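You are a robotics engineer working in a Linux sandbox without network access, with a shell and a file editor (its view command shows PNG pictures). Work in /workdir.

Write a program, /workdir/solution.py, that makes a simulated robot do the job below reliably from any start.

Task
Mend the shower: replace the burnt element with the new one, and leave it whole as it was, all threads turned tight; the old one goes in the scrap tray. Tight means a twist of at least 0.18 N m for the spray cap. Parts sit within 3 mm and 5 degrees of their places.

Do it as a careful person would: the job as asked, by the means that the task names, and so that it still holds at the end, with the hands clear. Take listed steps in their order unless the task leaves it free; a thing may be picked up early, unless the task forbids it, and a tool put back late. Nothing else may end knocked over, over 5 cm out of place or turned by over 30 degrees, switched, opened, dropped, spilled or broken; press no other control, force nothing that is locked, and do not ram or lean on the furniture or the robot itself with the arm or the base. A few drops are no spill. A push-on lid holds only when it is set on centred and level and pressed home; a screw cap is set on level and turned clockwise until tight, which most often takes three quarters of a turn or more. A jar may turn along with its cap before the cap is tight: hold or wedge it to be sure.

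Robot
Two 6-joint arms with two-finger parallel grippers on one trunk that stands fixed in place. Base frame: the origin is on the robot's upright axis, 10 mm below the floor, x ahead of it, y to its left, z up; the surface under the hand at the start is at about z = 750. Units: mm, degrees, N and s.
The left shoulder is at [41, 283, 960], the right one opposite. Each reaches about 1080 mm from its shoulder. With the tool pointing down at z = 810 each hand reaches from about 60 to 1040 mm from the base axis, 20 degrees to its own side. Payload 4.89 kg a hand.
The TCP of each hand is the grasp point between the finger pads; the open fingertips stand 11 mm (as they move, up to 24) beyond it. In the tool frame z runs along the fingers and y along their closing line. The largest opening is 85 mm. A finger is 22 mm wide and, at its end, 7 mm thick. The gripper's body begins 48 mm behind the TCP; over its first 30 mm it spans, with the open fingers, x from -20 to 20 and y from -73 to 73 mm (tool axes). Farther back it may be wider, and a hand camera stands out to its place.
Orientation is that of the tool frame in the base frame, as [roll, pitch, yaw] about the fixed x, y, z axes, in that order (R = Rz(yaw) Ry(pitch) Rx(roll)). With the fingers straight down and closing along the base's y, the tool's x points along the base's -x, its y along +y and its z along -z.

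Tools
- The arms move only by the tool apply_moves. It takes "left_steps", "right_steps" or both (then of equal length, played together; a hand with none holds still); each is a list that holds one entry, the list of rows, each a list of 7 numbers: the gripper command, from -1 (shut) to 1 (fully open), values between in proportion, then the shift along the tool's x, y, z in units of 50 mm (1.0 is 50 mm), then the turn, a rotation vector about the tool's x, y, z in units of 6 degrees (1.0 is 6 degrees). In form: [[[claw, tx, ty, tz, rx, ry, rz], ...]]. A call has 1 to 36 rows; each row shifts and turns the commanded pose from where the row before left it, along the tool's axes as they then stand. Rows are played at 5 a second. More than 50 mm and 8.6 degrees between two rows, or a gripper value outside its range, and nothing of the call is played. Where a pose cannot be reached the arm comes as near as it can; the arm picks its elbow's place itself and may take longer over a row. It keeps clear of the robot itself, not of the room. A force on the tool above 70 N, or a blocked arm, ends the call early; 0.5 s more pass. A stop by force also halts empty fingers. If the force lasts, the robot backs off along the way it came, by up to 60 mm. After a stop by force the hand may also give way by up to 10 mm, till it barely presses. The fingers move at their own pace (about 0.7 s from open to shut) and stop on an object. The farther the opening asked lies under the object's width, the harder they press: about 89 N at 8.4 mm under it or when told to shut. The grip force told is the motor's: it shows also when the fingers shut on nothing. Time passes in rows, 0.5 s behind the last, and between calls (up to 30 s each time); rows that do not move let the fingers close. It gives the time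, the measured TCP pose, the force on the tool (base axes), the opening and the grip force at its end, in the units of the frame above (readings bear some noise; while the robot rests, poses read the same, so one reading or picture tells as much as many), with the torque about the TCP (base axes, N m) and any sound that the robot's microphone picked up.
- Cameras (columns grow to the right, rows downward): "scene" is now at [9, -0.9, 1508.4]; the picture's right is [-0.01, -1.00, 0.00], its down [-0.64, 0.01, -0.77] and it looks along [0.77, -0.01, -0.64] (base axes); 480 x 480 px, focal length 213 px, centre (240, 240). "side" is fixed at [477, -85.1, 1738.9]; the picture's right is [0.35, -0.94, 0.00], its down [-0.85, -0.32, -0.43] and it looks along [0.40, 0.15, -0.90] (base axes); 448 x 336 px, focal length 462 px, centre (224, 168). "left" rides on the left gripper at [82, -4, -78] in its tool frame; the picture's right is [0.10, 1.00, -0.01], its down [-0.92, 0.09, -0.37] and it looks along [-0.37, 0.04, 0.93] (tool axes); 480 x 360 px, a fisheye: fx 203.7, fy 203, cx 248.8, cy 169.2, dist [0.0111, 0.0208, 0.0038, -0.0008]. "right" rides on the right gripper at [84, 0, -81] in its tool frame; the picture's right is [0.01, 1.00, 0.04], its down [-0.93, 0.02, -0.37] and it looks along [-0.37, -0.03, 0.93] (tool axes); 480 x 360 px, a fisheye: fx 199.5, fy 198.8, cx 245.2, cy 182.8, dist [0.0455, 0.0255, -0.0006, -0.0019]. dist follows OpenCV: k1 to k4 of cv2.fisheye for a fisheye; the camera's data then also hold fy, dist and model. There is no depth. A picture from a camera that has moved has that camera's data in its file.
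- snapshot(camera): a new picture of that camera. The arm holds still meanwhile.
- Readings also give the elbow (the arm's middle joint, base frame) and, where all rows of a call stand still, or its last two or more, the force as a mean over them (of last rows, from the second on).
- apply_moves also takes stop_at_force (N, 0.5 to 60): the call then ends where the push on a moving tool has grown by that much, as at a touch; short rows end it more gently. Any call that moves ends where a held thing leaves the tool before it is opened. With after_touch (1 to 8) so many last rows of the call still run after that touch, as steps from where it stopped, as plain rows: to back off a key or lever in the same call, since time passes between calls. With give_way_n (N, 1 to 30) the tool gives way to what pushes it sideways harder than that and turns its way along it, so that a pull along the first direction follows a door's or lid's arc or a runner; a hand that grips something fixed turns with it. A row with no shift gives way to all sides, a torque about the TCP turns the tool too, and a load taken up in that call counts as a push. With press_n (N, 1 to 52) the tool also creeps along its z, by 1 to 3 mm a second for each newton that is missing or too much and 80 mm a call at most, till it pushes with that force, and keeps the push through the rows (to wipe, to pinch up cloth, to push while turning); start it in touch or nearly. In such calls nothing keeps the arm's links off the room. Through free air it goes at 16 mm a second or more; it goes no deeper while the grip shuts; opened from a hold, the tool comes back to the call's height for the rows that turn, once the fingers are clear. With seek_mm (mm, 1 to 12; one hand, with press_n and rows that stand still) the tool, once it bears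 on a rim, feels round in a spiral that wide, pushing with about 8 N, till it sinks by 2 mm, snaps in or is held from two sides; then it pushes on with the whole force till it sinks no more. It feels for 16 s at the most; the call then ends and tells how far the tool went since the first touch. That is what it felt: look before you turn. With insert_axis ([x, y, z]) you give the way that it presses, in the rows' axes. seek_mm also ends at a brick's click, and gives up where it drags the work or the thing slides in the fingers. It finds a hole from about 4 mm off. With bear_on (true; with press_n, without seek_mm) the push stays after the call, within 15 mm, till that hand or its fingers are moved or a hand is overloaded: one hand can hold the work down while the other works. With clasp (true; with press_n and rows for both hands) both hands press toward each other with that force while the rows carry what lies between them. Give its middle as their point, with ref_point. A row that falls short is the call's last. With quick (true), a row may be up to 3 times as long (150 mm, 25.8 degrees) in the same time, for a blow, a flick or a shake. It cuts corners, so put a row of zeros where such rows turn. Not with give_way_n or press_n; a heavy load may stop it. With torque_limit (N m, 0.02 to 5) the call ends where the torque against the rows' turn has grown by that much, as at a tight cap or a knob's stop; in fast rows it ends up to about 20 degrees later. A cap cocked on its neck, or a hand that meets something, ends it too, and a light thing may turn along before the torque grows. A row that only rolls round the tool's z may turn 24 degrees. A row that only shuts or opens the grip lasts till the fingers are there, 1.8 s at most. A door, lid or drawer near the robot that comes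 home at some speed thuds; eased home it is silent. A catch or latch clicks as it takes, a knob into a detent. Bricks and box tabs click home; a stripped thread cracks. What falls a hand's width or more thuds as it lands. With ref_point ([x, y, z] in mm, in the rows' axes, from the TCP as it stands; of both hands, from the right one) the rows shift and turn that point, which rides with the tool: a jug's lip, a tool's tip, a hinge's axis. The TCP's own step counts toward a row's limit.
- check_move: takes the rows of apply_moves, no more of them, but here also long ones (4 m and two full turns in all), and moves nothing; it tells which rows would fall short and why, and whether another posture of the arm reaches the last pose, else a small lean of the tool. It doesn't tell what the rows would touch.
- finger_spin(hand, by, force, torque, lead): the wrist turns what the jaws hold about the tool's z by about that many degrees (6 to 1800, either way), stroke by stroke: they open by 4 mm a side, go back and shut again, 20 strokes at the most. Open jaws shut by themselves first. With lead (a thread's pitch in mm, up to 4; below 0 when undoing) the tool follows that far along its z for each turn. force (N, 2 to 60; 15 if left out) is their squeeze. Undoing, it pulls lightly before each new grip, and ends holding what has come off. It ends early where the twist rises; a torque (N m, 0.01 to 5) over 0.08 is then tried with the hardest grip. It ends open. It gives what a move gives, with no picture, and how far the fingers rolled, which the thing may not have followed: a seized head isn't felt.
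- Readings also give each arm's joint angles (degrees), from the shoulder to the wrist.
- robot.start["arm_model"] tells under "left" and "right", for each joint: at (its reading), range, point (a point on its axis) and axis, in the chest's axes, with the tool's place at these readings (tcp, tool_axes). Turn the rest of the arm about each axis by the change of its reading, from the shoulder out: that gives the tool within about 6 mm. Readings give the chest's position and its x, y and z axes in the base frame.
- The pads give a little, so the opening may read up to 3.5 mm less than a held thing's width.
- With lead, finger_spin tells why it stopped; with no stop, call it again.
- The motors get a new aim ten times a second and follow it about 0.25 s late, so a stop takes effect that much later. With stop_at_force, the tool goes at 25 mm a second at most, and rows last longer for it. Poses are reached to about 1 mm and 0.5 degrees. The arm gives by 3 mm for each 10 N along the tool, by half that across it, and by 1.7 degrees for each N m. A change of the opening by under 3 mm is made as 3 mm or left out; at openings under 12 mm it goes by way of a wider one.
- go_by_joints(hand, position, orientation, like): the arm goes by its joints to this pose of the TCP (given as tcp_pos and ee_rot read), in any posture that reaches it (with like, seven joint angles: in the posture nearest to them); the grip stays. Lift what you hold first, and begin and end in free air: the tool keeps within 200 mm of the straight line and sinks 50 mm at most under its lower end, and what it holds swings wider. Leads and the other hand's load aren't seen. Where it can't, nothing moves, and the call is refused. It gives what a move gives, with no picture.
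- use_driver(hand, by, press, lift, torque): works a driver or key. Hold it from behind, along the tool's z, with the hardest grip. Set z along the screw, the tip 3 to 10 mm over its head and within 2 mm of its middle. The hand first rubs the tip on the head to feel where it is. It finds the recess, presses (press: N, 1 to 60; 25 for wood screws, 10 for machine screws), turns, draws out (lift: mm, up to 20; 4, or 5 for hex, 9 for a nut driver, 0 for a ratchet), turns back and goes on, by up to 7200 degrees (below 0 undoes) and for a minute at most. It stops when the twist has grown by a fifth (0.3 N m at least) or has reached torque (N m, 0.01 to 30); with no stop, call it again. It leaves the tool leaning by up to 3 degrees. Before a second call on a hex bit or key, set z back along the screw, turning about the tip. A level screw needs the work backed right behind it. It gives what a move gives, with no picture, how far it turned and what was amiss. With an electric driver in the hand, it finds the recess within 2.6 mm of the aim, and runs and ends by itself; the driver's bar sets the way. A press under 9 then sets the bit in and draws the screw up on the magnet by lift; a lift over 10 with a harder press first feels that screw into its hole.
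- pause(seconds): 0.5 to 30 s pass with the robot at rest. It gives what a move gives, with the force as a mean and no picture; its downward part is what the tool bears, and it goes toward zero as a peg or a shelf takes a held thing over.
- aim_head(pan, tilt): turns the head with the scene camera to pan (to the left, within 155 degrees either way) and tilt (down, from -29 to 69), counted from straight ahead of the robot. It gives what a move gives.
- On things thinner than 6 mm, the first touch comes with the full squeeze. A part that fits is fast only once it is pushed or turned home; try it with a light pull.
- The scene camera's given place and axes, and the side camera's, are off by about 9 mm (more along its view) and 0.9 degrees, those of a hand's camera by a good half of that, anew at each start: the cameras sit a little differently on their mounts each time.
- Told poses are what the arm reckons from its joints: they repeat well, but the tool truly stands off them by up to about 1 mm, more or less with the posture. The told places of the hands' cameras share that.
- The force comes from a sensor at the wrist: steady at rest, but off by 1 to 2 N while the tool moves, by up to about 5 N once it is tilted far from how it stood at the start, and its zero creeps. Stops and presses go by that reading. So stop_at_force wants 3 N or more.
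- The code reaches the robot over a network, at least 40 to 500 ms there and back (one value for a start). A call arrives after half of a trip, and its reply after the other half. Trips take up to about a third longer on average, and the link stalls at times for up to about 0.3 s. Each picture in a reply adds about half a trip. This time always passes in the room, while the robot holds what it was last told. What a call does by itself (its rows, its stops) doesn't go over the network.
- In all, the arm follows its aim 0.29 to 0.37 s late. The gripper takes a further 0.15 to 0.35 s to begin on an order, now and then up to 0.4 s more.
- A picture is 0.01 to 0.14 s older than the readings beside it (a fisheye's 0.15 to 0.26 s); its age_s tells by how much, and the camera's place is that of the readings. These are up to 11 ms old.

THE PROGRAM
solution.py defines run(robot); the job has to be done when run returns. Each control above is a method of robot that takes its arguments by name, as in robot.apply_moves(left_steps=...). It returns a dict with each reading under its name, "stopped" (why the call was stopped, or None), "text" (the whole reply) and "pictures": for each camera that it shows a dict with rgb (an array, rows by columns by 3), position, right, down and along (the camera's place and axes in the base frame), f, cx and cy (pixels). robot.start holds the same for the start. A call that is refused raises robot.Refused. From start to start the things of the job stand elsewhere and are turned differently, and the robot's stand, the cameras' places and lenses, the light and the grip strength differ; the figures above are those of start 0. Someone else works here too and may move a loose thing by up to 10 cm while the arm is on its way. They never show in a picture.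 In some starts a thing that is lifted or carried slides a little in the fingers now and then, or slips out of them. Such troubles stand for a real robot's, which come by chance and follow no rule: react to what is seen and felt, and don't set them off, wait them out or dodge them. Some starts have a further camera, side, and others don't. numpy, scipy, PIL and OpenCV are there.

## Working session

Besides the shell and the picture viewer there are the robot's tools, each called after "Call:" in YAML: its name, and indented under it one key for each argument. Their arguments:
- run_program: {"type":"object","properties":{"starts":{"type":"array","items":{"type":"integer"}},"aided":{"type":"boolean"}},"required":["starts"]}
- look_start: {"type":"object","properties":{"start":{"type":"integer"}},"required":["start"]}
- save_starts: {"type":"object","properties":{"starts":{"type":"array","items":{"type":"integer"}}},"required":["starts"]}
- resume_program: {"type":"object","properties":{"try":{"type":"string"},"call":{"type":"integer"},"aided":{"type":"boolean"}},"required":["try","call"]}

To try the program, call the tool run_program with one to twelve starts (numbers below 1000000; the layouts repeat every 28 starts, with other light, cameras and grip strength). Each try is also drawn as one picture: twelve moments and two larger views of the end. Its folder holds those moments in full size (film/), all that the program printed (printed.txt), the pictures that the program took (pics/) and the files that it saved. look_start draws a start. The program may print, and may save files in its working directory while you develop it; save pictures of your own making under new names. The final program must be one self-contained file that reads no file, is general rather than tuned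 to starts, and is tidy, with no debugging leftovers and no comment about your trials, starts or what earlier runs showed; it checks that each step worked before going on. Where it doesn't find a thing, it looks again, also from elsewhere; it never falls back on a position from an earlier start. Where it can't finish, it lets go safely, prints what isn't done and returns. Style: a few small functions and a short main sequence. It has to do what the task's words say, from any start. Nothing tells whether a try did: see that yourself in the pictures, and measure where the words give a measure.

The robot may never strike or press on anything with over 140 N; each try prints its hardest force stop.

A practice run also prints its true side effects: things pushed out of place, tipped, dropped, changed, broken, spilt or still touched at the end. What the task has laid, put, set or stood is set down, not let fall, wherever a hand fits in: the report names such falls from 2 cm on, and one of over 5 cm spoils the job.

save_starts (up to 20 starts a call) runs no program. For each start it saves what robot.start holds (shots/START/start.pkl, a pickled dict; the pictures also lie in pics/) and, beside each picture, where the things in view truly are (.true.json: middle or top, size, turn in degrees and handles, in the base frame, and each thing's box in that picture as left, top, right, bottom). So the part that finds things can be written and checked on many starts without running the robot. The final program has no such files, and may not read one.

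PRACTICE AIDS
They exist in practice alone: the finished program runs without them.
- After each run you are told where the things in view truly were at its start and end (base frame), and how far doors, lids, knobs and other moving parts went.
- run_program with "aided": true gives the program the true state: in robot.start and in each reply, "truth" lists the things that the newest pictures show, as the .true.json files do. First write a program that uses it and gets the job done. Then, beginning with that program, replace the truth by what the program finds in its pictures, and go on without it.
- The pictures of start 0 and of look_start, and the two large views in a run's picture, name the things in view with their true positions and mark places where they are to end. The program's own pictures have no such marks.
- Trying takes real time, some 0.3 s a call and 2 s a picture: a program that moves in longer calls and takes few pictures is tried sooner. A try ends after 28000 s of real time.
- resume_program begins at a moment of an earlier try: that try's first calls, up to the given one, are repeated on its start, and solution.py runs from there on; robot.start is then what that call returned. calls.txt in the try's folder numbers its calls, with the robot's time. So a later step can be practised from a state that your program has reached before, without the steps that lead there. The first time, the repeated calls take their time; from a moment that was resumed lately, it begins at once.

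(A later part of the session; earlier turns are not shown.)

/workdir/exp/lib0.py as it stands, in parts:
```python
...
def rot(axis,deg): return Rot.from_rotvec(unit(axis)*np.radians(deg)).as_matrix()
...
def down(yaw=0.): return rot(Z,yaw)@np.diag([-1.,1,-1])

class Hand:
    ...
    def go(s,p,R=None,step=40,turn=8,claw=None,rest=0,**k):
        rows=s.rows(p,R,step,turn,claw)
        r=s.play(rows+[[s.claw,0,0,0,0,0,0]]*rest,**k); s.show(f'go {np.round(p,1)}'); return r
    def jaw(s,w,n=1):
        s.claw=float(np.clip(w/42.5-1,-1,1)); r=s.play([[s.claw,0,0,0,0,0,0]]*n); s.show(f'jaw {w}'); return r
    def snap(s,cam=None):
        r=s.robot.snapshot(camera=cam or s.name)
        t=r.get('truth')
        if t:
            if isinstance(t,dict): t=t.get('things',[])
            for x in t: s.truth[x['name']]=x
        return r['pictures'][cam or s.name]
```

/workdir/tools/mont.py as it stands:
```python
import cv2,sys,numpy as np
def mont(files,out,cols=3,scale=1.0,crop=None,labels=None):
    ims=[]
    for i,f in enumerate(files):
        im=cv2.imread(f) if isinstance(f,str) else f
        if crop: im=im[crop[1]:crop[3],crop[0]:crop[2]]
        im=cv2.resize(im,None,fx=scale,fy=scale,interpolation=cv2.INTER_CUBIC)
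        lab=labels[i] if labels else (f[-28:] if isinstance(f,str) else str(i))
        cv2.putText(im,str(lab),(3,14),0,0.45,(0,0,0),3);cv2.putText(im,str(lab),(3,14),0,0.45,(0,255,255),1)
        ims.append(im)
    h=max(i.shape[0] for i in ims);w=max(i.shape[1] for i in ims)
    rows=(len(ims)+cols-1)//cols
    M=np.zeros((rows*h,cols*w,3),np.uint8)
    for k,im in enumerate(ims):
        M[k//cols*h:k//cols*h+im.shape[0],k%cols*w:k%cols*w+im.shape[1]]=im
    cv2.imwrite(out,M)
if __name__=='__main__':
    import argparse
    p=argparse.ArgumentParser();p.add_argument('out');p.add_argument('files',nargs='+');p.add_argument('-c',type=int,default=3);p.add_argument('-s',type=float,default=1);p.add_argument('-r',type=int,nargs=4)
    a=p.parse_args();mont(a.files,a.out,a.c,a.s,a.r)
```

View /workdir/v/a.png

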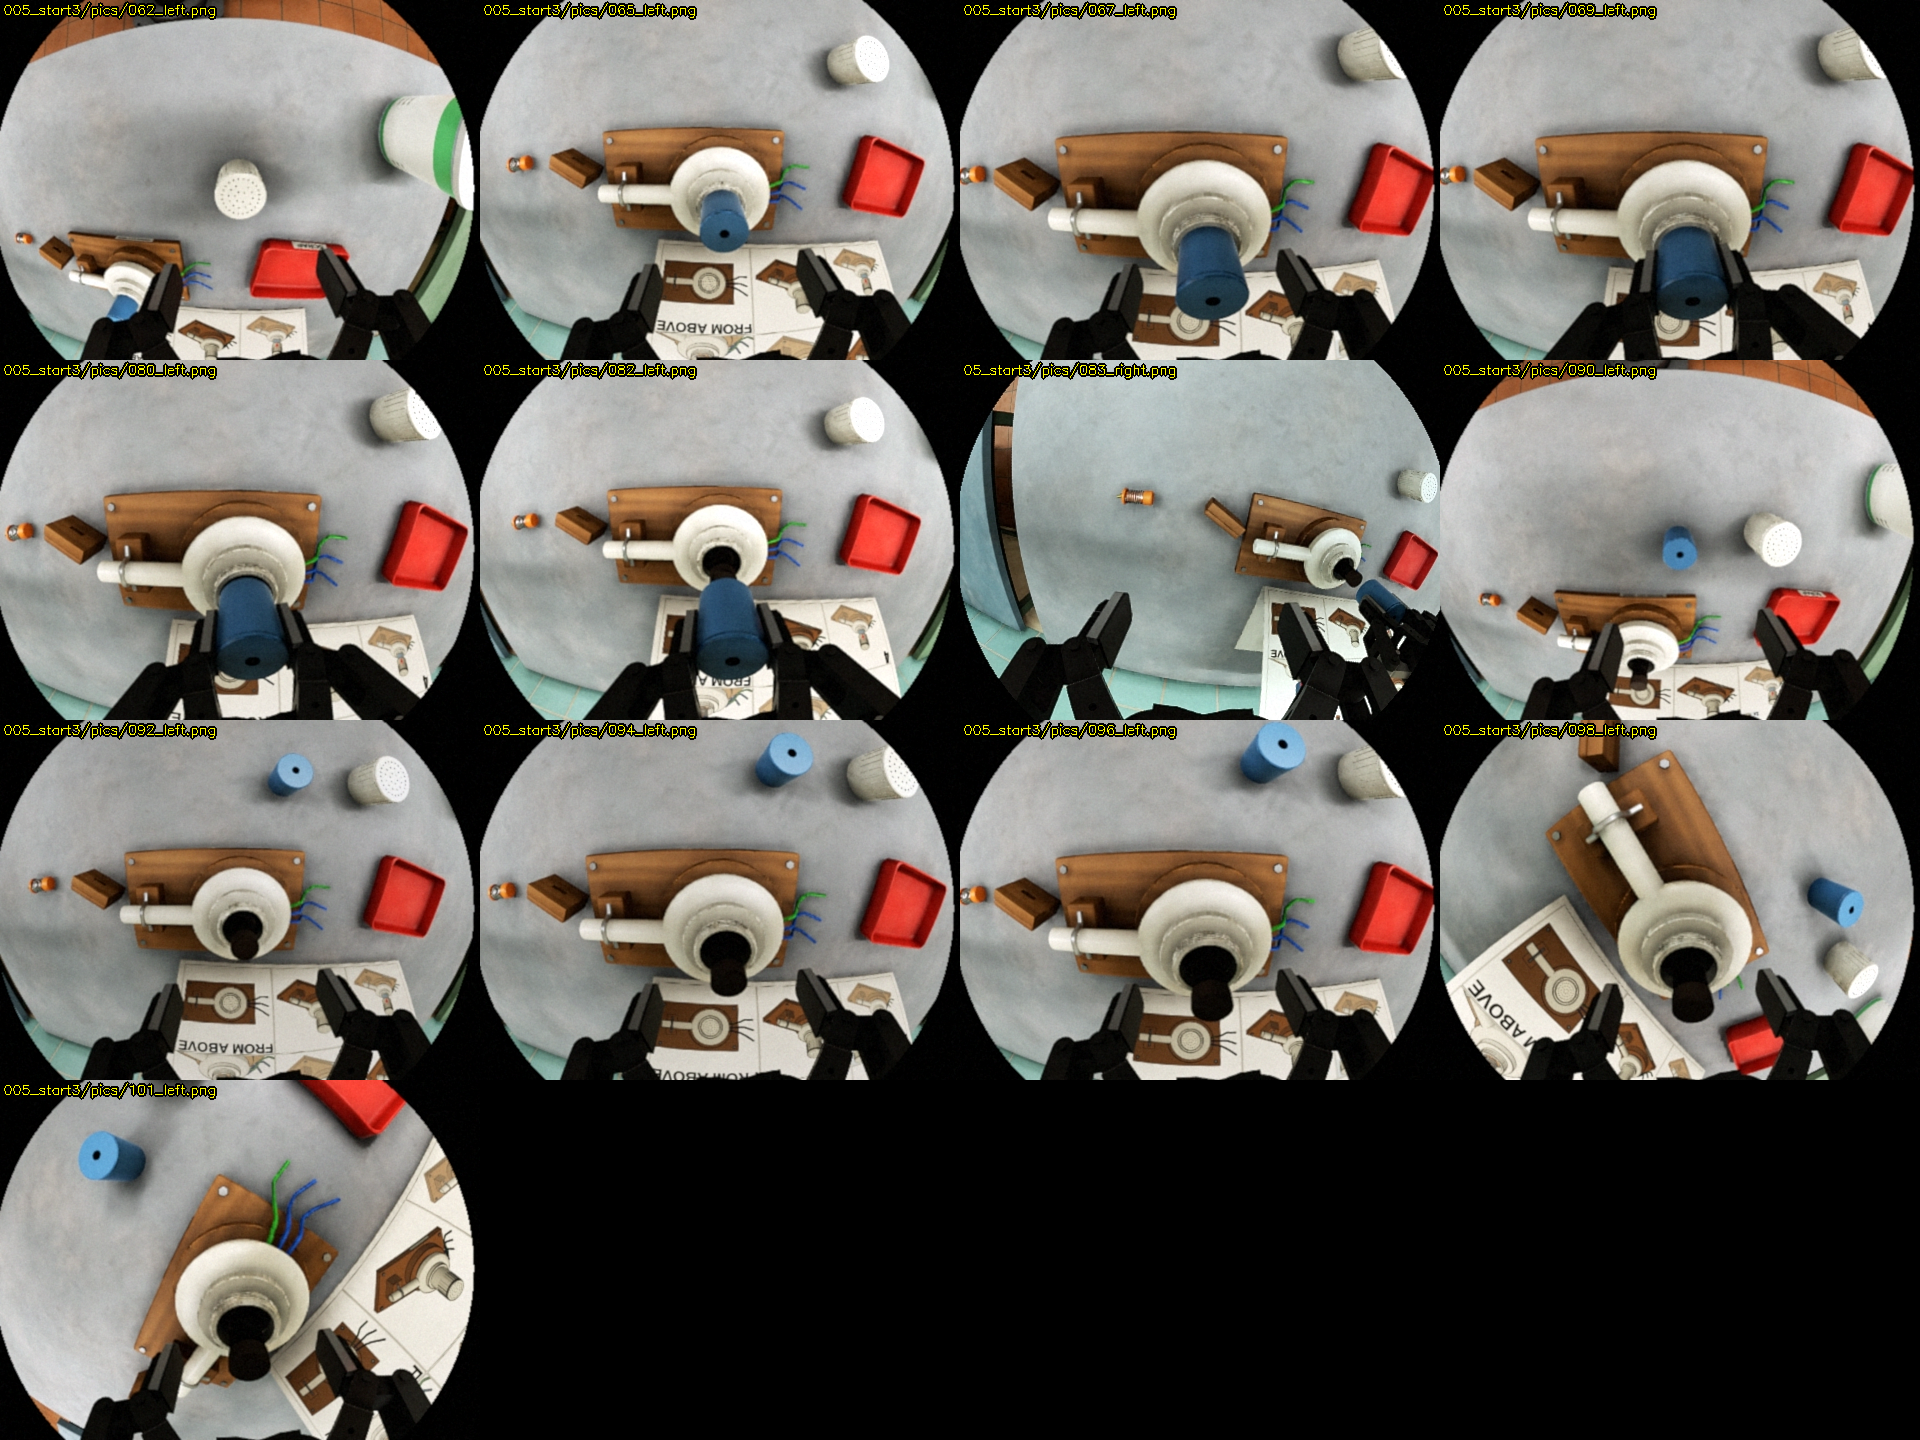

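```bash
cd /workdir; cat > exp/e4.py <<'E'
def run(robot):
    R=Hand(robot,'right'); L=Hand(robot,'left')
    L.go([852,10,868],down(-6),step=25)
    L.jaw(15); L.snap()
    for i in range(10):
        r=L.go(L.p+[0,0,2],step=1,rest=3,stop_at_force=50)
        if r['stopped']: break
    L.snap(); print(L.truth['burnt element'])
    if abs(L.F[2])>5: return
    L.go([852,10,925],down(-6),step=10); L.snap();R.snap()
    L.go([750,100,1000],down(0)); 
    L.go([700,0,1000],rot(X,-90)@down(0)); 
    R.go([700,-90,1000],rot(X,90)@down(0)); R.snap(); L.snap(); L.snap('side')
    R.go([700,-55,1000],rot(X,90)@down(0)); R.snap(); L.snap(); L.snap('scene')
    print(L.truth['burnt element'])
    R.go([700,-200,1000],down(0))
    L.go([750,100,1000],down(0)); 
    L.go([870,285,900],down(0)); L.snap()
    L.go([870,285,820],down(0))
    L.go([870,285,800],down(),step=2,stop_at_force=4)
    L.jaw(50); L.go([870,285,900],down(0)); L.snap()
    L.go([852,10,900],down(),step=25,claw=1); L.snap()
    L.go([852,10,850],down(),step=25); L.snap()
    L.go([852,10,850],down(60),step=25); L.snap()
    L.go([852,10,850],down(-60),step=25); L.snap()
    L.go([852,10,850],down(0),step=25)
    L.go([890,10,860],rot(Y,-10)@down(0),step=25); L.snap()
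    print(L.truth)
E
cat exp/lib0.py exp/e4.py > solution.py
```

```text
(no output)
```

Call:
resume_program:
  try: "005_start3"
  call: 84
  aided: true

```text
start 3: the program ran to its end; ended at 239 s after 47 calls; force stops 0; side effects: none; picture: runs/006_start3/film.png
truly, at the start (base frame, mm): new element middle [780.0, -316.0, 759.0], turned 86.0 degrees; spray cap middle [852.0, 10.0, 851.0], turned -96.0 degrees; scrap top [870.0, 285.0, 751.0], turned -106.0 degrees; hair cream tub middle [647.0, 473.0, 822.0], turned 177.0 degrees
truly, at the end (base frame, mm): heating cup middle [701.0, 79.0, 774.0], turned -97.0 degrees; new element middle [780.0, -316.0, 759.0], turned 86.0 degrees; spray cap middle [700.0, 200.0, 778.0], turned -104.0 degrees; burnt element middle [849.0, 231.0, 763.0], turned 86.0 degrees; scrap top [869.0, 285.0, 751.0], turned -106.0 degrees; leaflet middle [1060.0, 97.0, 875.0], turned -100.0 degrees; wooden block middle [803.0, -177.0, 772.0], turned -127.0 degrees; scrap tray middle [869.0, 285.0, 763.0], turned -106.0 degrees
 stop=None pics=[] ["left joints allow a turn about the tool's z of: [250.0, -90.0]", 'hardest press of base, trunk or arm so far: 58 N', 'stops so far: 1']
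go [852  10 850] t=236.0 p=[852.3   9.7 850. ] rot=[-179.9, 0.0, 120.0] F=[-0.1  0.1  0.3] T=[-0.01  0.   -0.01] w=85.1 g=0.0 q=[18.7, 67.1, 0.0, 27.7, 94.8, 89.9, -41.3] stop=None pics=[] ["left joints allow a turn about the tool's z of: [130.0, -210.0]", 'hardest press of base, trunk or arm so far: 58 N', 'stops so far: 1']
go [852  10 850] t=238.3 p=[851.8  10.4 849.6] rot=[179.9, 0.1, 180.0] F=[-0.4  0.   0.3] T=[-0.01 -0.05 -0.02] w=85.1 g=0.0 q=[18.7, 66.7, 0.0, 28.6, 95.4, 90.1, 18.7] stop=None pics=[] ["left joints allow a turn about the tool's z of: [190.0, -150.0]", 'hardest press of base, trunk or arm so far: 58 N', 'stops so far: 1']
go [890  10 860] t=239.4 p=[890.   10.  860.9] rot=[-179.7, 10.0, 179.9] F=[-0.6 -0.2  1.1] T=[ 0.03 -0.06  0.  ] w=85.1 g=0.1 q=[18.7, 66.5, 0.0, 30.4, 106.5, 92.9, 18.4] stop=None pics=[] ["left joints allow a turn about the tool's z of: [190.0, -150.0]", 'hardest press of base, trunk or arm so far: 58 N', 'stops so far: 1']
{'heating cup': {'name': 'heating cup', 'centre': [701.0, 79.0, 774.0], 'size': [38.0, 38.0, 55.0], 'yaw': -97.0, 'tilt': 0, 'foot_top_z': [747.0, 802.0]}, 'new element': {'name': 'new element', 'centre': [780.0, -316.0, 759.0], 'size': [26.0, 26.0, 57.0], 'yaw': 86.0, 'tilt': 92, 'foot_top_z': [745.0, 773.0]}, 'spray cap': {'name': 'spray cap', 'centre': [700.0, 200.0, 778.0], 'size': [55.0, 55.0, 63.0], 'yaw': -104.0, 'tilt': 0, 'foot_top_z': [747.0, 809.0]}, 'scrap': {'name': 'scrap', 'top': [869.0, 285.0, 751.0], 'size': [145.0, 106.0], 'yaw': -106.0}, 'wooden block': {'name': 'wooden block', 'centre': [803.0, -177.0, 772.0], 'size': [60.0, 50.0, 20.0], 'yaw': -127.0, 'tilt': 90, 'foot_top_z': [747.0, 797.0]}, 'leaflet': {'name': 'leaflet', 'centre': [1060.0, 97.0, 875.0], 'size': [406.0, 186.0, 257.0],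 'yaw': -100.0, 'tilt': 0, 'foot_top_z': [747.0, 1003.0]}, 'scrap tray': {'name': 'scrap tray', 'centre': [869.0, 285.0, 763.0], 'size': [151.0, 112.0, 32.0], 'yaw': -106.0, 'tilt': 0, 'foot_top_z': [747.0, 779.0]}, 'burnt element': {'name': 'burnt element', 'centre': [849.0, 231.0, 763.0], 'size': [26.0, 26.0, 57.0], 'yaw': 86.0, 'tilt': 92, 'foot_top_z': [745.0, 782.0]}, 'hair cream tub': {'name': 'hair cream tub', 'centre': [648.0, 491.0, 822.0], 'size': [134.0, 134.0, 151.0], 'yaw': -176.0, 'tilt': 0, 'foot_top_z': [747.0, 898.0]}}
```

```bash
cd /workdir; r=runs/006_start3; cat $r/printed.txt | sed 's/q=.*stop=/stop=/; s/pics=...//; s/"[lr][a-z]* joints allow[^"]*"//' | cut -c1-420; cat $r/calls.txt | tail -1; python3 tools/mont.py v/a.png $(ls $r/pics/*.png | tail -16) -c 4 -s 1
```

```text
go [852  10 868] t=181.8 p=[852.2  10.  867.9] rot=[179.8, 0.1, 174.1] F=[ 0.3 -0.3  0.4] T=[ 0.04  0.04 -0.02] w=84.8 g=0.1 stop=None []
jaw 15 t=184.2 p=[852.2  10.1 867.7] rot=[179.8, 0.0, 174.1] F=[0.2 0.  0.1] T=[ 0.    0.03 -0.01] w=22.9 g=55.2 stop=None []
go [852.2  10.1 869.7] t=186.0 p=[852.3  10.1 867.7] rot=[179.8, 0.0, 174.1] F=[-0.8 -0.3 -5.6] T=[ 0.06 -0.03 -0.02] w=22.9 g=56.1 stop=None []
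go [852.3  10.1 869.7] t=187.8 p=[852.3  10.1 867.7] rot=[179.8, -0.1, 174.1] F=[ -1.4   0.2 -11.5] T=[ 0.02  0.02 -0.01] w=22.9 g=55.6 stop=None []
go [852.3  10.1 869.7] t=189.5 p=[852.3  10.1 867.7] rot=[179.9, -0.1, 174.1] F=[ -2.5   0.4 -17. ] T=[ 0.   -0.01 -0.02] w=22.9 g=56.1 stop=None []
go [852.3  10.1 869.7] t=191.1 p=[852.3  10.1 867.7] rot=[179.9, -0.1, 174.1] F=[ -2.4   0.4 -21. ] T=[-0.01 -0.02 -0.01] w=22.9 g=55.2 stop=None []
go [852.3  10.1 869.7] t=192.8 p=[852.3  10.1 867.7] rot=[179.9, -0.1, 174.1] F=[ -2.6   0.5 -24.7] T=[-0.02 -0.08 -0.02] w=22.9 g=55.8 stop=None []
go [852.3  10.1 869.7] t=194.5 p=[852.6  10.  879.8] rot=[179.8, 0.0, 174.1] F=[-0.1 -0.1  0.3] T=[ 0.02 -0.02 -0.01] w=22.9 g=56.1 stop=None [, 'heard: pop']
go [852.6  10.  881.8] t=196.1 p=[852.4  10.  881.7] rot=[179.8, 0.0, 174.1] F=[ 0.6 -0.2  0. ] T=[0.02 0.08 0.  ] w=22.9 g=55.6 stop=None []
go [852.4  10.  883.7] t=197.8 p=[852.6  10.1 883.7] rot=[179.8, 0.0, 174.1] F=[ 0.1 -0.2  0.1] T=[ 0.02  0.02 -0.01] w=22.9 g=55.5 stop=None []
go [852.6  10.1 885.7] t=199.4 p=[852.2   9.9 885.9] rot=[179.8, 0.0, 174.1] F=[ 0.2 -0.3 -0.2] T=[ 0.03  0.02 -0.02] w=22.9 g=55.6 stop=None []
go [852.2   9.9 887.9] t=201.1 p=[852.3  10.2 887.7] rot=[179.8, 0.0, 174.1] F=[ 0.   0.1 -0.3] T=[-0.03  0.   -0.02] w=22.9 g=55.7 stop=None []
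{'name': 'burnt element', 'centre': [852.0, 10.0, 859.0], 'size': [26.0, 26.0, 57.0], 'yaw': -96.0, 'tilt': 0, 'foot_top_z': [830.0, 888.0]}
go [852  10 925] t=202.9 p=[851.6  10.1 924.9] rot=[-179.7, 0.0, 174.1] F=[0.4 0.5 0.1] T=[-0.08  0.06 -0.01] w=22.9 g=55.6 stop=None []
go [ 750  100 1000] t=204.7 p=[750.1 100.  999.9] rot=[-180.0, -0.1, 179.8] F=[ 0.1 -0.3 -0.2] T=[0.03 0.03 0.  ] w=22.9 g=55.6 stop=None []
go [ 700    0 1000] t=208.1 p=[ 6.9980e+02 -3.0000e-01  1.0123e+03] rot=[-93.1, 1.0, 179.8] F=[ 1.2 -3.8  5.2] T=[ 0.84 -0.02 -0.25] w=22.9 g=55.7 stop=stopped in row 12 (left hand): the arm was blocked (forearm on something outside); the commanded pose is now the measured one [, 'the left forearm leant on something, up to 66 N', 'hardest press of base, trunk or arm so far: 58 N', 'stops so far: 1', 'stopped in row 1
go [ 700  -90 1000] t=211.4 p=[702.5 -92.8 999.4] rot=[92.5, 0.1, 179.9] F=[-1.2  1.8  0.6] T=[-0.12  0.14 -0.1 ] w=84.8 g=0.1 stop=None ["right hand out of reach, approached as far as the arm can: row 12 (row 12: the arm can't take that pose from this posture; short by 4.0 mm and 2.0 degrees)", , 'hardest press of base, trunk or arm so far: 58 N', 'stops so far: 1']
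go [ 700  -55 1000] t=213.0 p=[ 699.7  -55.2 1000.9] rot=[90.3, 0.0, 179.7] F=[-1.9  1.5 -0.3] T=[ 0.02  0.13 -0.22] w=84.8 g=0.0 stop=None [, 'hardest press of base, trunk or arm so far: 58 N', 'stops so far: 1']
{'name': 'burnt element', 'centre': [700.0, -29.0, 1010.0], 'size': [26.0, 26.0, 57.0], 'yaw': -117.0, 'tilt': 87, 'foot_top_z': [995.0, 1025.0]}
go [ 700 -200 1000] t=214.1 p=[ 699.6  -55.1 1000.9] rot=[90.3, 0.0, 179.7] F=[-1.7  1.6 -0.2] T=[ 0.    0.14 -0.18] w=84.8 g=0.1 stop=None ["right hand out of reach, approached as far as the arm can: row 1 (row 1: the arm can't take that pose from this posture; short by 12.0 mm and 8.0 degrees)", , 'hardest press of base, trunk or arm so far: 58 N', 'stops so far: 1']
go [ 750  100 1000] t=217.3 p=[750.2 101.2 999.1] rot=[180.0, 0.1, -179.8] F=[0.3 0.6 0.2] T=[-0.09  0.03  0.  ] w=22.9 g=55.6 stop=None [, 'hardest press of base, trunk or arm so far: 58 N', 'stops so far: 1']
go [870 285 900] t=219.3 p=[870.4 285.4 900.1] rot=[-179.9, 0.1, -179.8] F=[-0.3  0.3 -0.3] T=[-0.04 -0.03 -0.01] w=22.9 g=55.3 stop=None [, 'hardest press of base, trunk or arm so far: 58 N', 'stops so far: 1']
go [870 285 820] t=220.7 p=[869.3 284.7 820. ] rot=[-179.9, 0.0, 179.7] F=[0.3 0.2 0.2] T=[-0.05  0.05  0.01] w=22.9 g=56.1 stop=None [, 'hardest press of base, trunk or arm so far: 58 N', 'stops so far: 1']
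go [870 285 800] t=223.1 p=[870.  284.7 808.5] rot=[-179.9, 0.0, 179.7] F=[0.4 0.3 1.1] T=[-0.07  0.09  0.01] w=22.9 g=56.5 stop=stopped in row 9 (left hand): the force on the tool changed by as much as was asked; the commanded pose now lies on the row's line, as far along as the tool got [, 'hardest press of base, trunk or arm so far: 58 N', 'stops so far: 1', "stopped in row 9 (left hand): the force on the tool cha
jaw 50 t=224.4 p=[870.  284.7 808.5] rot=[-179.9, 0.0, 179.7] F=[0.5 0.3 0.3] T=[-0.04  0.08  0.  ] w=50.0 g=0.1 stop=None [, 'hardest press of base, trunk or arm so far: 58 N', 'stops so far: 1']
go [870 285 900] t=225.6 p=[869.7 284.4 899.3] rot=[179.6, 0.0, -179.8] F=[ 0.2  0.3 -0.1] T=[-0.04  0.03 -0.01] w=50.0 g=0.4 stop=None [, 'hardest press of base, trunk or arm so far: 58 N', 'stops so far: 1']
go [852  10 900] t=228.6 p=[852.2  10.2 900.2] rot=[179.9, -0.1, -179.8] F=[-0.2 -0.2  0.1] T=[ 0.02 -0.03  0.  ] w=85.1 g=0.0 stop=None [, 'hardest press of base, trunk or arm so far: 58 N', 'stops so far: 1']
go [852  10 850] t=229.9 p=[853.1  10.1 851. ] rot=[-180.0, -0.1, -179.8] F=[ 0.3 -0.1  0.3] T=[0.01 0.04 0.  ] w=85.1 g=0.0 stop=None [, 'hardest press of base, trunk or arm so far: 58 N', 'stops so far: 1']
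go [852  10 850] t=232.2 p=[851.9  10.  850. ] rot=[-179.9, -0.2, -120.3] F=[0.1 0.1 0.3] T=[-0.03  0.01 -0.01] w=85.1 g=0.0 stop=None [, 'hardest press of base, trunk or arm so far: 58 N', 'stops so far: 1']
go [852  10 850] t=236.0 p=[852.3   9.7 850. ] rot=[-179.9, 0.0, 120.0] F=[-0.1  0.1  0.3] T=[-0.01  0.   -0.01] w=85.1 g=0.0 stop=None [, 'hardest press of base, trunk or arm so far: 58 N', 'stops so far: 1']
go [852  10 850] t=238.3 p=[851.8  10.4 849.6] rot=[179.9, 0.1, 180.0] F=[-0.4  0.   0.3] T=[-0.01 -0.05 -0.02] w=85.1 g=0.0 stop=None [, 'hardest press of base, trunk or arm so far: 58 N', 'stops so far: 1']
go [890  10 860] t=239.4 p=[890.   10.  860.9] rot=[-179.7, 10.0, 179.9] F=[-0.6 -0.2  1.1] T=[ 0.03 -0.06  0.  ] w=85.1 g=0.1 stop=None [, 'hardest press of base, trunk or arm so far: 58 N', 'stops so far: 1']
{'heating cup': {'name': 'heating cup', 'centre': [701.0, 79.0, 774.0], 'size': [38.0, 38.0, 55.0], 'yaw': -97.0, 'tilt': 0, 'foot_top_z': [747.0, 802.0]}, 'new element': {'name': 'new element', 'centre': [780.0, -316.0, 759.0], 'size': [26.0, 26.0, 57.0], 'yaw': 86.0, 'tilt': 92, 'foot_top_z': [745.0, 773.0]}, 'spray cap': {'name': 'spray cap', 'centre': [700.0, 200.0, 778.0], 'size': [55.0, 55.0, 63.0], 'yaw': -104
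131 239.4 s snapshot
```

View /workdir/v/a.png

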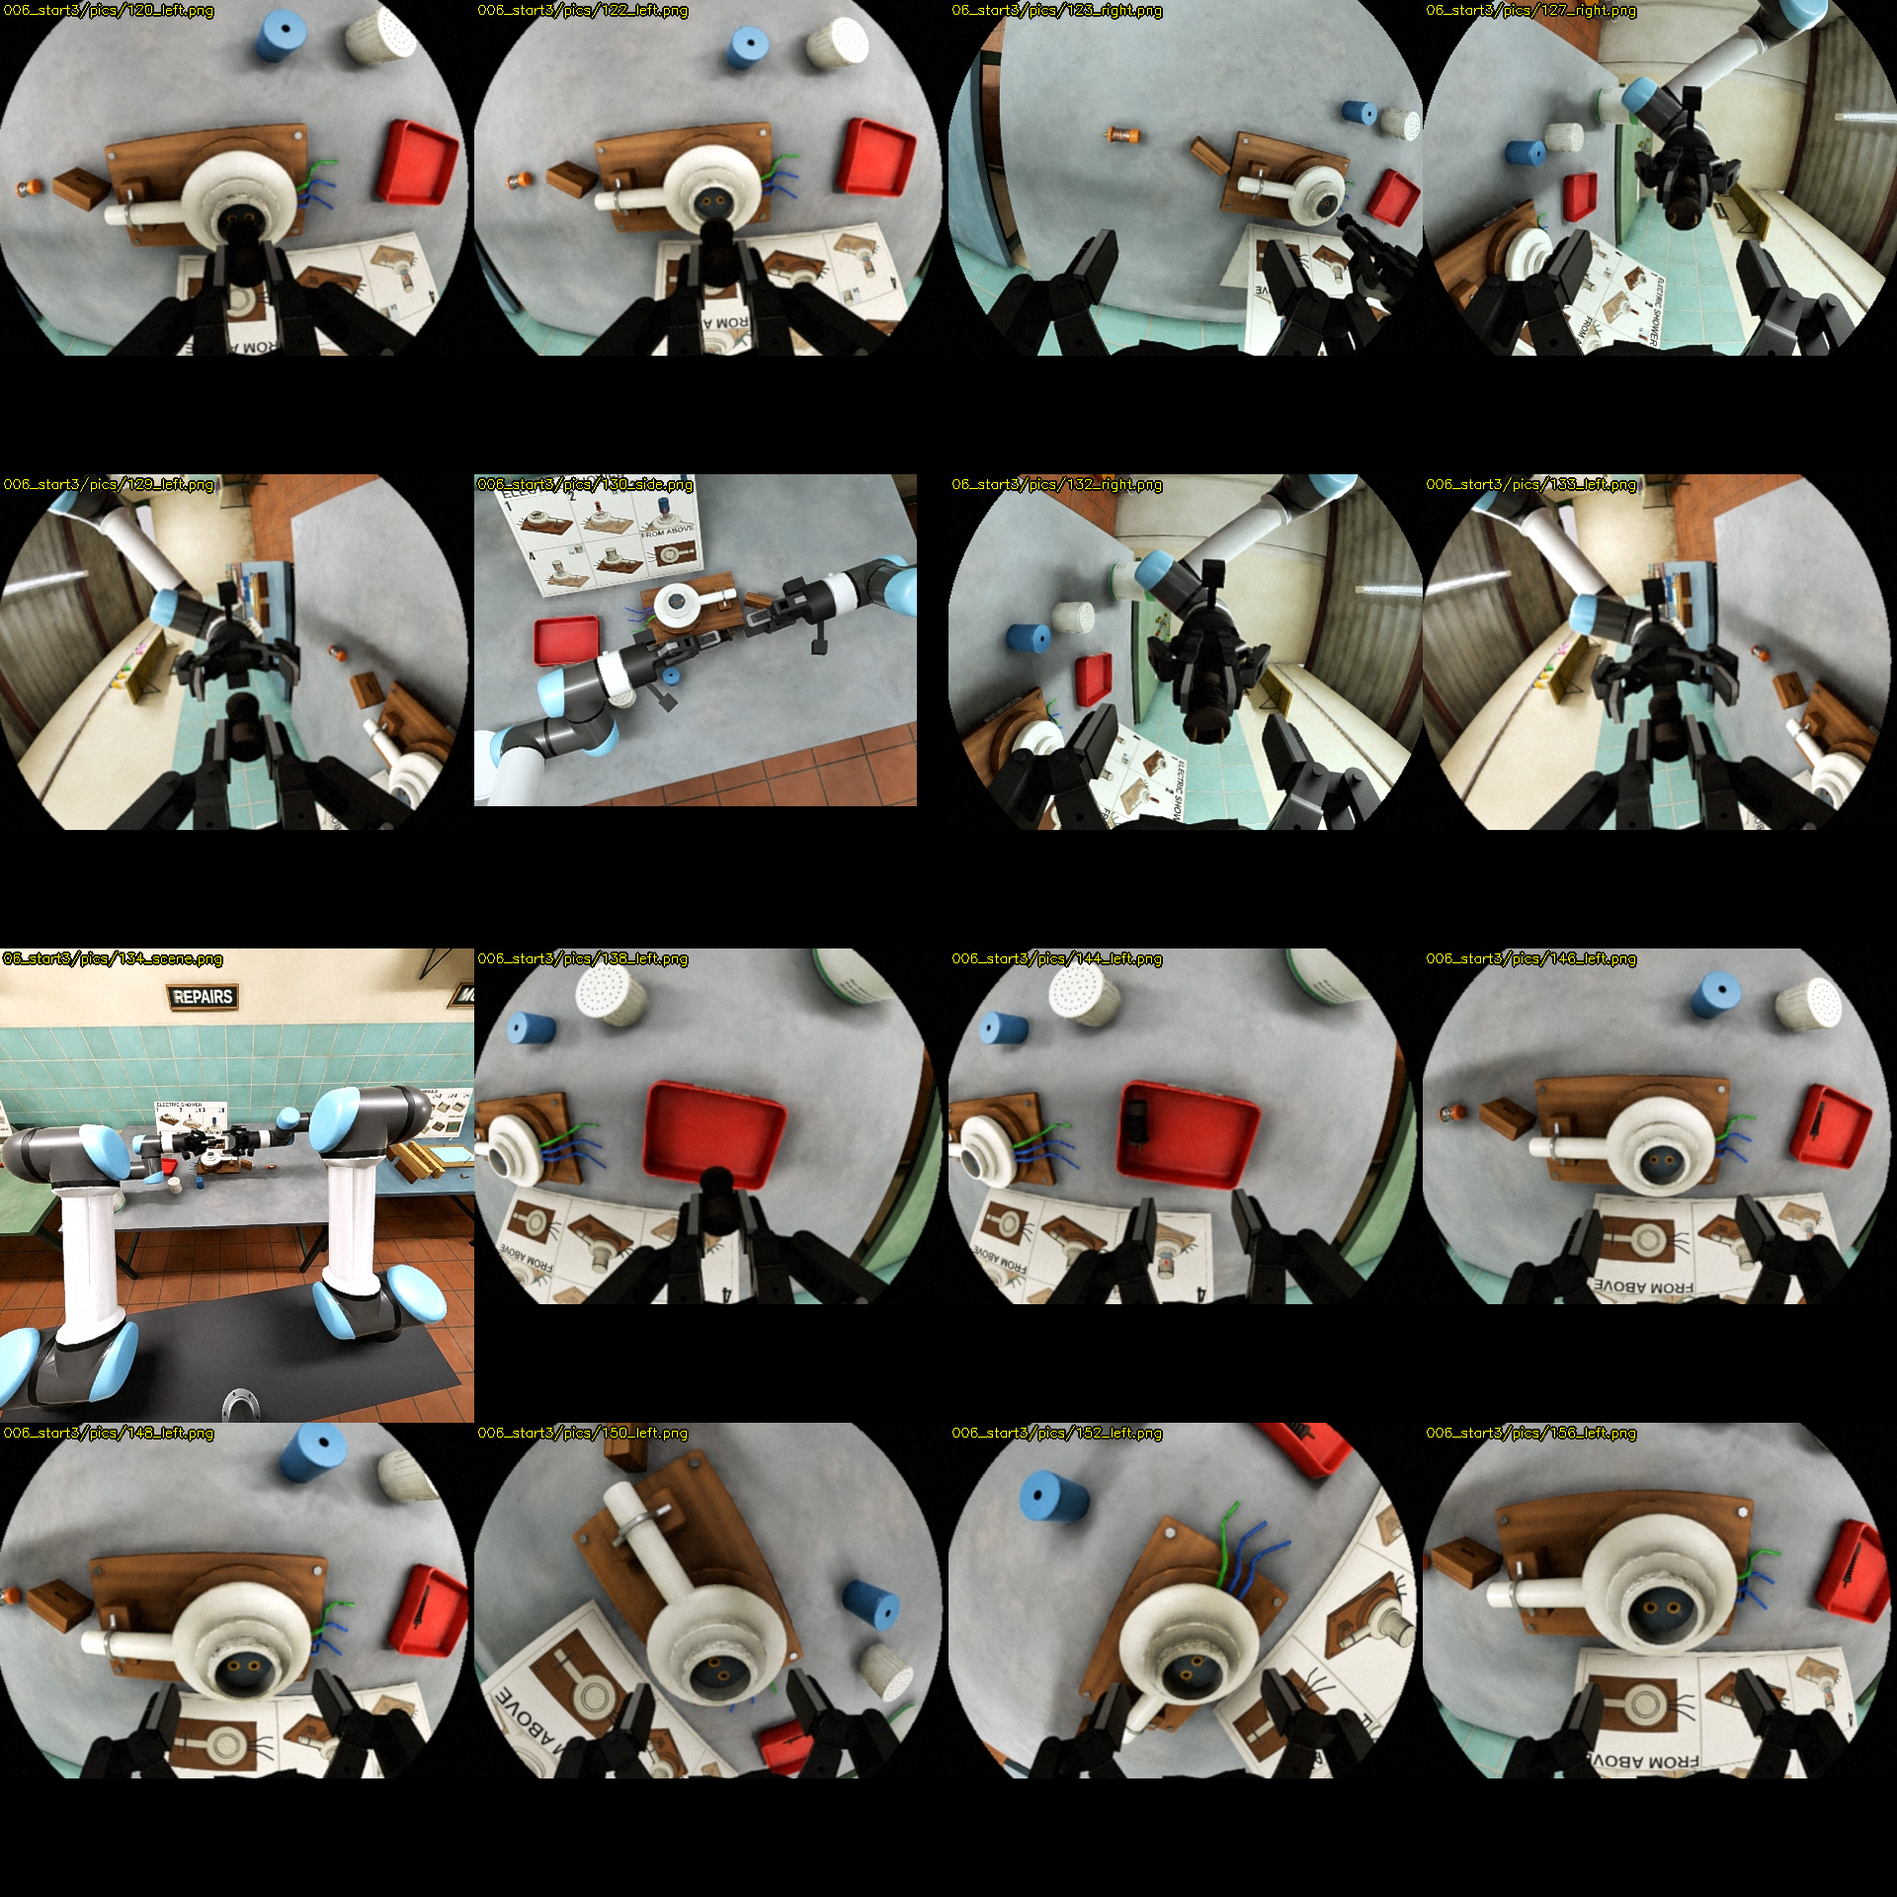

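Call:
save_starts:
  starts: [28,29,30,31,32,56,59,87,1003,5000,5001,5002]

```text
shots/28: start.pkl, pics/000_scene.true.json, pics/000_right.true.json, pics/000_left.true.json, pics/000_side.true.json
shots/29: start.pkl, pics/000_scene.true.json, pics/000_right.true.json, pics/000_left.true.json, pics/000_side.true.json
shots/30: start.pkl, pics/000_scene.true.json, pics/000_right.true.json, pics/000_left.true.json, pics/000_side.true.json
shots/31: start.pkl, pics/000_scene.true.json, pics/000_right.true.json, pics/000_left.true.json, pics/000_side.true.json
shots/32: start.pkl, pics/000_scene.true.json, pics/000_right.true.json, pics/000_left.true.json, pics/000_side.true.json
shots/56: start.pkl, pics/000_scene.true.json, pics/000_right.true.json, pics/000_left.true.json, pics/000_side.true.json
shots/59: start.pkl, pics/000_scene.true.json, pics/000_right.true.json, pics/000_left.true.json, pics/000_side.true.json
shots/87: start.pkl, pics/000_scene.true.json, pics/000_right.true.json, pics/000_left.true.json, pics/000_side.true.json
shots/1003: start.pkl, pics/000_scene.true.json, pics/000_right.true.json, pics/000_left.true.json, pics/000_side.true.json
shots/5000: start.pkl, pics/000_scene.true.json, pics/000_right.true.json, pics/000_left.true.json, pics/000_side.true.json
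shots/5001: start.pkl, pics/000_scene.true.json, pics/000_right.true.json, pics/000_left.true.json, pics/000_side.true.json
shots/5002: start.pkl, pics/000_scene.true.json, pics/000_right.true.json, pics/000_left.true.json, pics/000_side.true.json
```

```bash
cd /workdir; cat > tools/ls.py <<'E'
import json,glob,pickle,sys
for s in map(int,sys.argv[1:]):
    th={}
    fs=sorted(glob.glob(f'shots/{s}/pics/*.true.json'))
    for f in fs:
        for t in json.load(open(f))['things']:
            th[t['name']]=t
    print(s,s%28,len(fs),'; '.join(f"{n} {[int(v) for v in t.get('centre',t.get('top'))]} {int(t['size'][0])}" for n,t in th.items()))
E
python3 tools/ls.py 0 28 56 1 29 2 30 3 31 59 87 4 32 23 1003 16 5000 17 5001 18 5002
python3 - <<'E'
import sys; sys.path.insert(0,'tools')
from mont import *
a=[cv2.imread('runs/003_start3/pics/007_right.png')[155:245,190:310],cv2.imread('runs/003_start3/pics/009_right.png')[178:268,190:310],cv2.imread('runs/003_start3/pics/012_right.png')[185:275,190:310],
cv2.imread('runs/006_start3/pics/156_left.png')[150:240,180:300],cv2.imread('runs/006_start3/pics/132_right.png')[200:290,200:320],cv2.imread('runs/006_start3/pics/130_side.png')[90:180,260:380]]
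mont(a,'v/a.png',3,4.5)
E
```

```text
0 0 4 new element [801, -132, 762] 27; spray cap [856, 72, 856] 57; scrap [847, 329, 754] 144; hand torch [651, 218, 833] 56; citric acid beaker [666, -12, 795] 68
28 0 4 new element [802, -131, 762] 27; spray cap [856, 72, 856] 57; scrap [847, 329, 754] 144; dish soap bottle [662, -9, 847] 64; hair cream tub [635, 282, 825] 134
56 0 4 new element [808, -132, 762] 27; spray cap [856, 72, 856] 57; scrap [847, 329, 754] 144; hand soap bottle [586, 345, 877] 78; hand torch [651, 218, 833] 56; citric acid beaker [666, -12, 795] 68; wooden block [882, -241, 760] 62; scrap tray [847, 329, 765] 151
1 1 4 new element [921, -384, 749] 25; spray cap [850, -167, 837] 52; scrap [909, 98, 741] 145; wooden block [768, -427, 747] 57
29 1 4 new element [918, -390, 749] 25; spray cap [850, -167, 837] 52; scrap [909, 98, 741] 145; wooden block [768, -427, 747] 57; hand soap bottle [746, -41, 864] 78
2 2 4 new element [760, -206, 749] 28; spray cap [851, -123, 846] 58; scrap [802, 158, 740] 149; hand torch [635, 132, 819] 56; glued pipe [637, -50, 790] 33
30 2 4 new element [760, -205, 749] 28; spray cap [851, -123, 846] 58; scrap [802, 158, 740] 149; hand soap bottle [624, -318, 863] 78; wooden block [913, -422, 746] 64; glued pipe [637, -50, 790] 33
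3 3 4 new element [780, -316, 759] 26; spray cap [852, 10, 851] 55; scrap [870, 285, 751] 145; hair cream tub [647, 473, 822] 134
31 3 4 new element [782, -310, 759] 26; spray cap [852, 10, 851] 55; scrap [870, 285, 751] 145; hand soap bottle [645, -186, 874] 78; wooden block [803, -177, 772] 60
59 3 4 new element [782, -307, 759] 26; spray cap [852, 10, 851] 55; scrap [870, 285, 751] 145; hair cream tub [647, 474, 822] 134; wooden block [803, -177, 772] 60
87 3 4 new element [782, -307, 759] 26; spray cap [852, 10, 851] 55; scrap [870, 285, 751] 145; hand soap bottle [645, -186, 874] 78
4 4 4 new element [814, -220, 744] 24; spray cap [851, 36, 829] 51; scrap [813, 313, 737] 147; hand soap bottle [665, -311, 860] 78; hand torch [646, 129, 816] 56; scrap tray [813, 313, 748] 153; hair cream tub [681, -99, 808] 134
32 4 4 new element [815, -209, 744] 24; spray cap [851, 36, 829] 51; scrap [813, 313, 737] 147; hand soap bottle [665, -311, 860] 78; hair cream tub [681, -99, 808] 134; cotton pad pack [676, 64, 825] 50
23 23 4 new element [781, -386, 760] 28; spray cap [844, -55, 860] 59; scrap [858, 224, 751] 145; dish soap bottle [652, 268, 845] 64; citric acid beaker [692, 34, 792] 68; scrap tray [858, 224, 762] 151
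1003 23 4 new element [781, -386, 760] 28; spray cap [844, -55, 860] 59; scrap [858, 224, 751] 145; dish soap bottle [652, 268, 845] 64; citric acid beaker [692, 34, 792] 68
16 16 4 new element [804, -2, 758] 27; spray cap [856, 224, 855] 58; scrap [801, 475, 749] 140; hand soap bottle [641, 154, 873] 78; dish soap bottle [591, 351, 843] 64
5000 16 4 new element [804, 0, 758] 27; spray cap [856, 224, 855] 58; scrap [801, 475, 749] 140; dish soap bottle [592, 351, 843] 64; hand soap bottle [646, 148, 873] 78
17 17 4 new element [823, -494, 755] 28; spray cap [824, -269, 853] 59; scrap [861, 8, 746] 148; hand torch [668, -354, 825] 56; citric acid beaker [651, -163, 787] 68; wooden block [721, -483, 752] 64
5001 17 4 new element [850, -558, 755] 28; spray cap [824, -269, 853] 59; scrap [861, 8, 746] 148; hand torch [668, -354, 825] 56; citric acid beaker [651, -163, 787] 68; wooden block [721, -483, 752] 64
18 18 4 new element [756, 57, 755] 25; spray cap [830, 129, 843] 53; scrap [748, 408, 747] 152; glued pipe [602, 279, 798] 33; scrap tray [748, 408, 757] 159
5002 18 4 new element [753, 58, 755] 25; spray cap [830, 129, 843] 53; scrap [748, 408, 747] 152; scrap tray [748, 408, 757] 159; tallow tub [946, 608, 838] 176; wooden block [842, -125, 752] 57
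```

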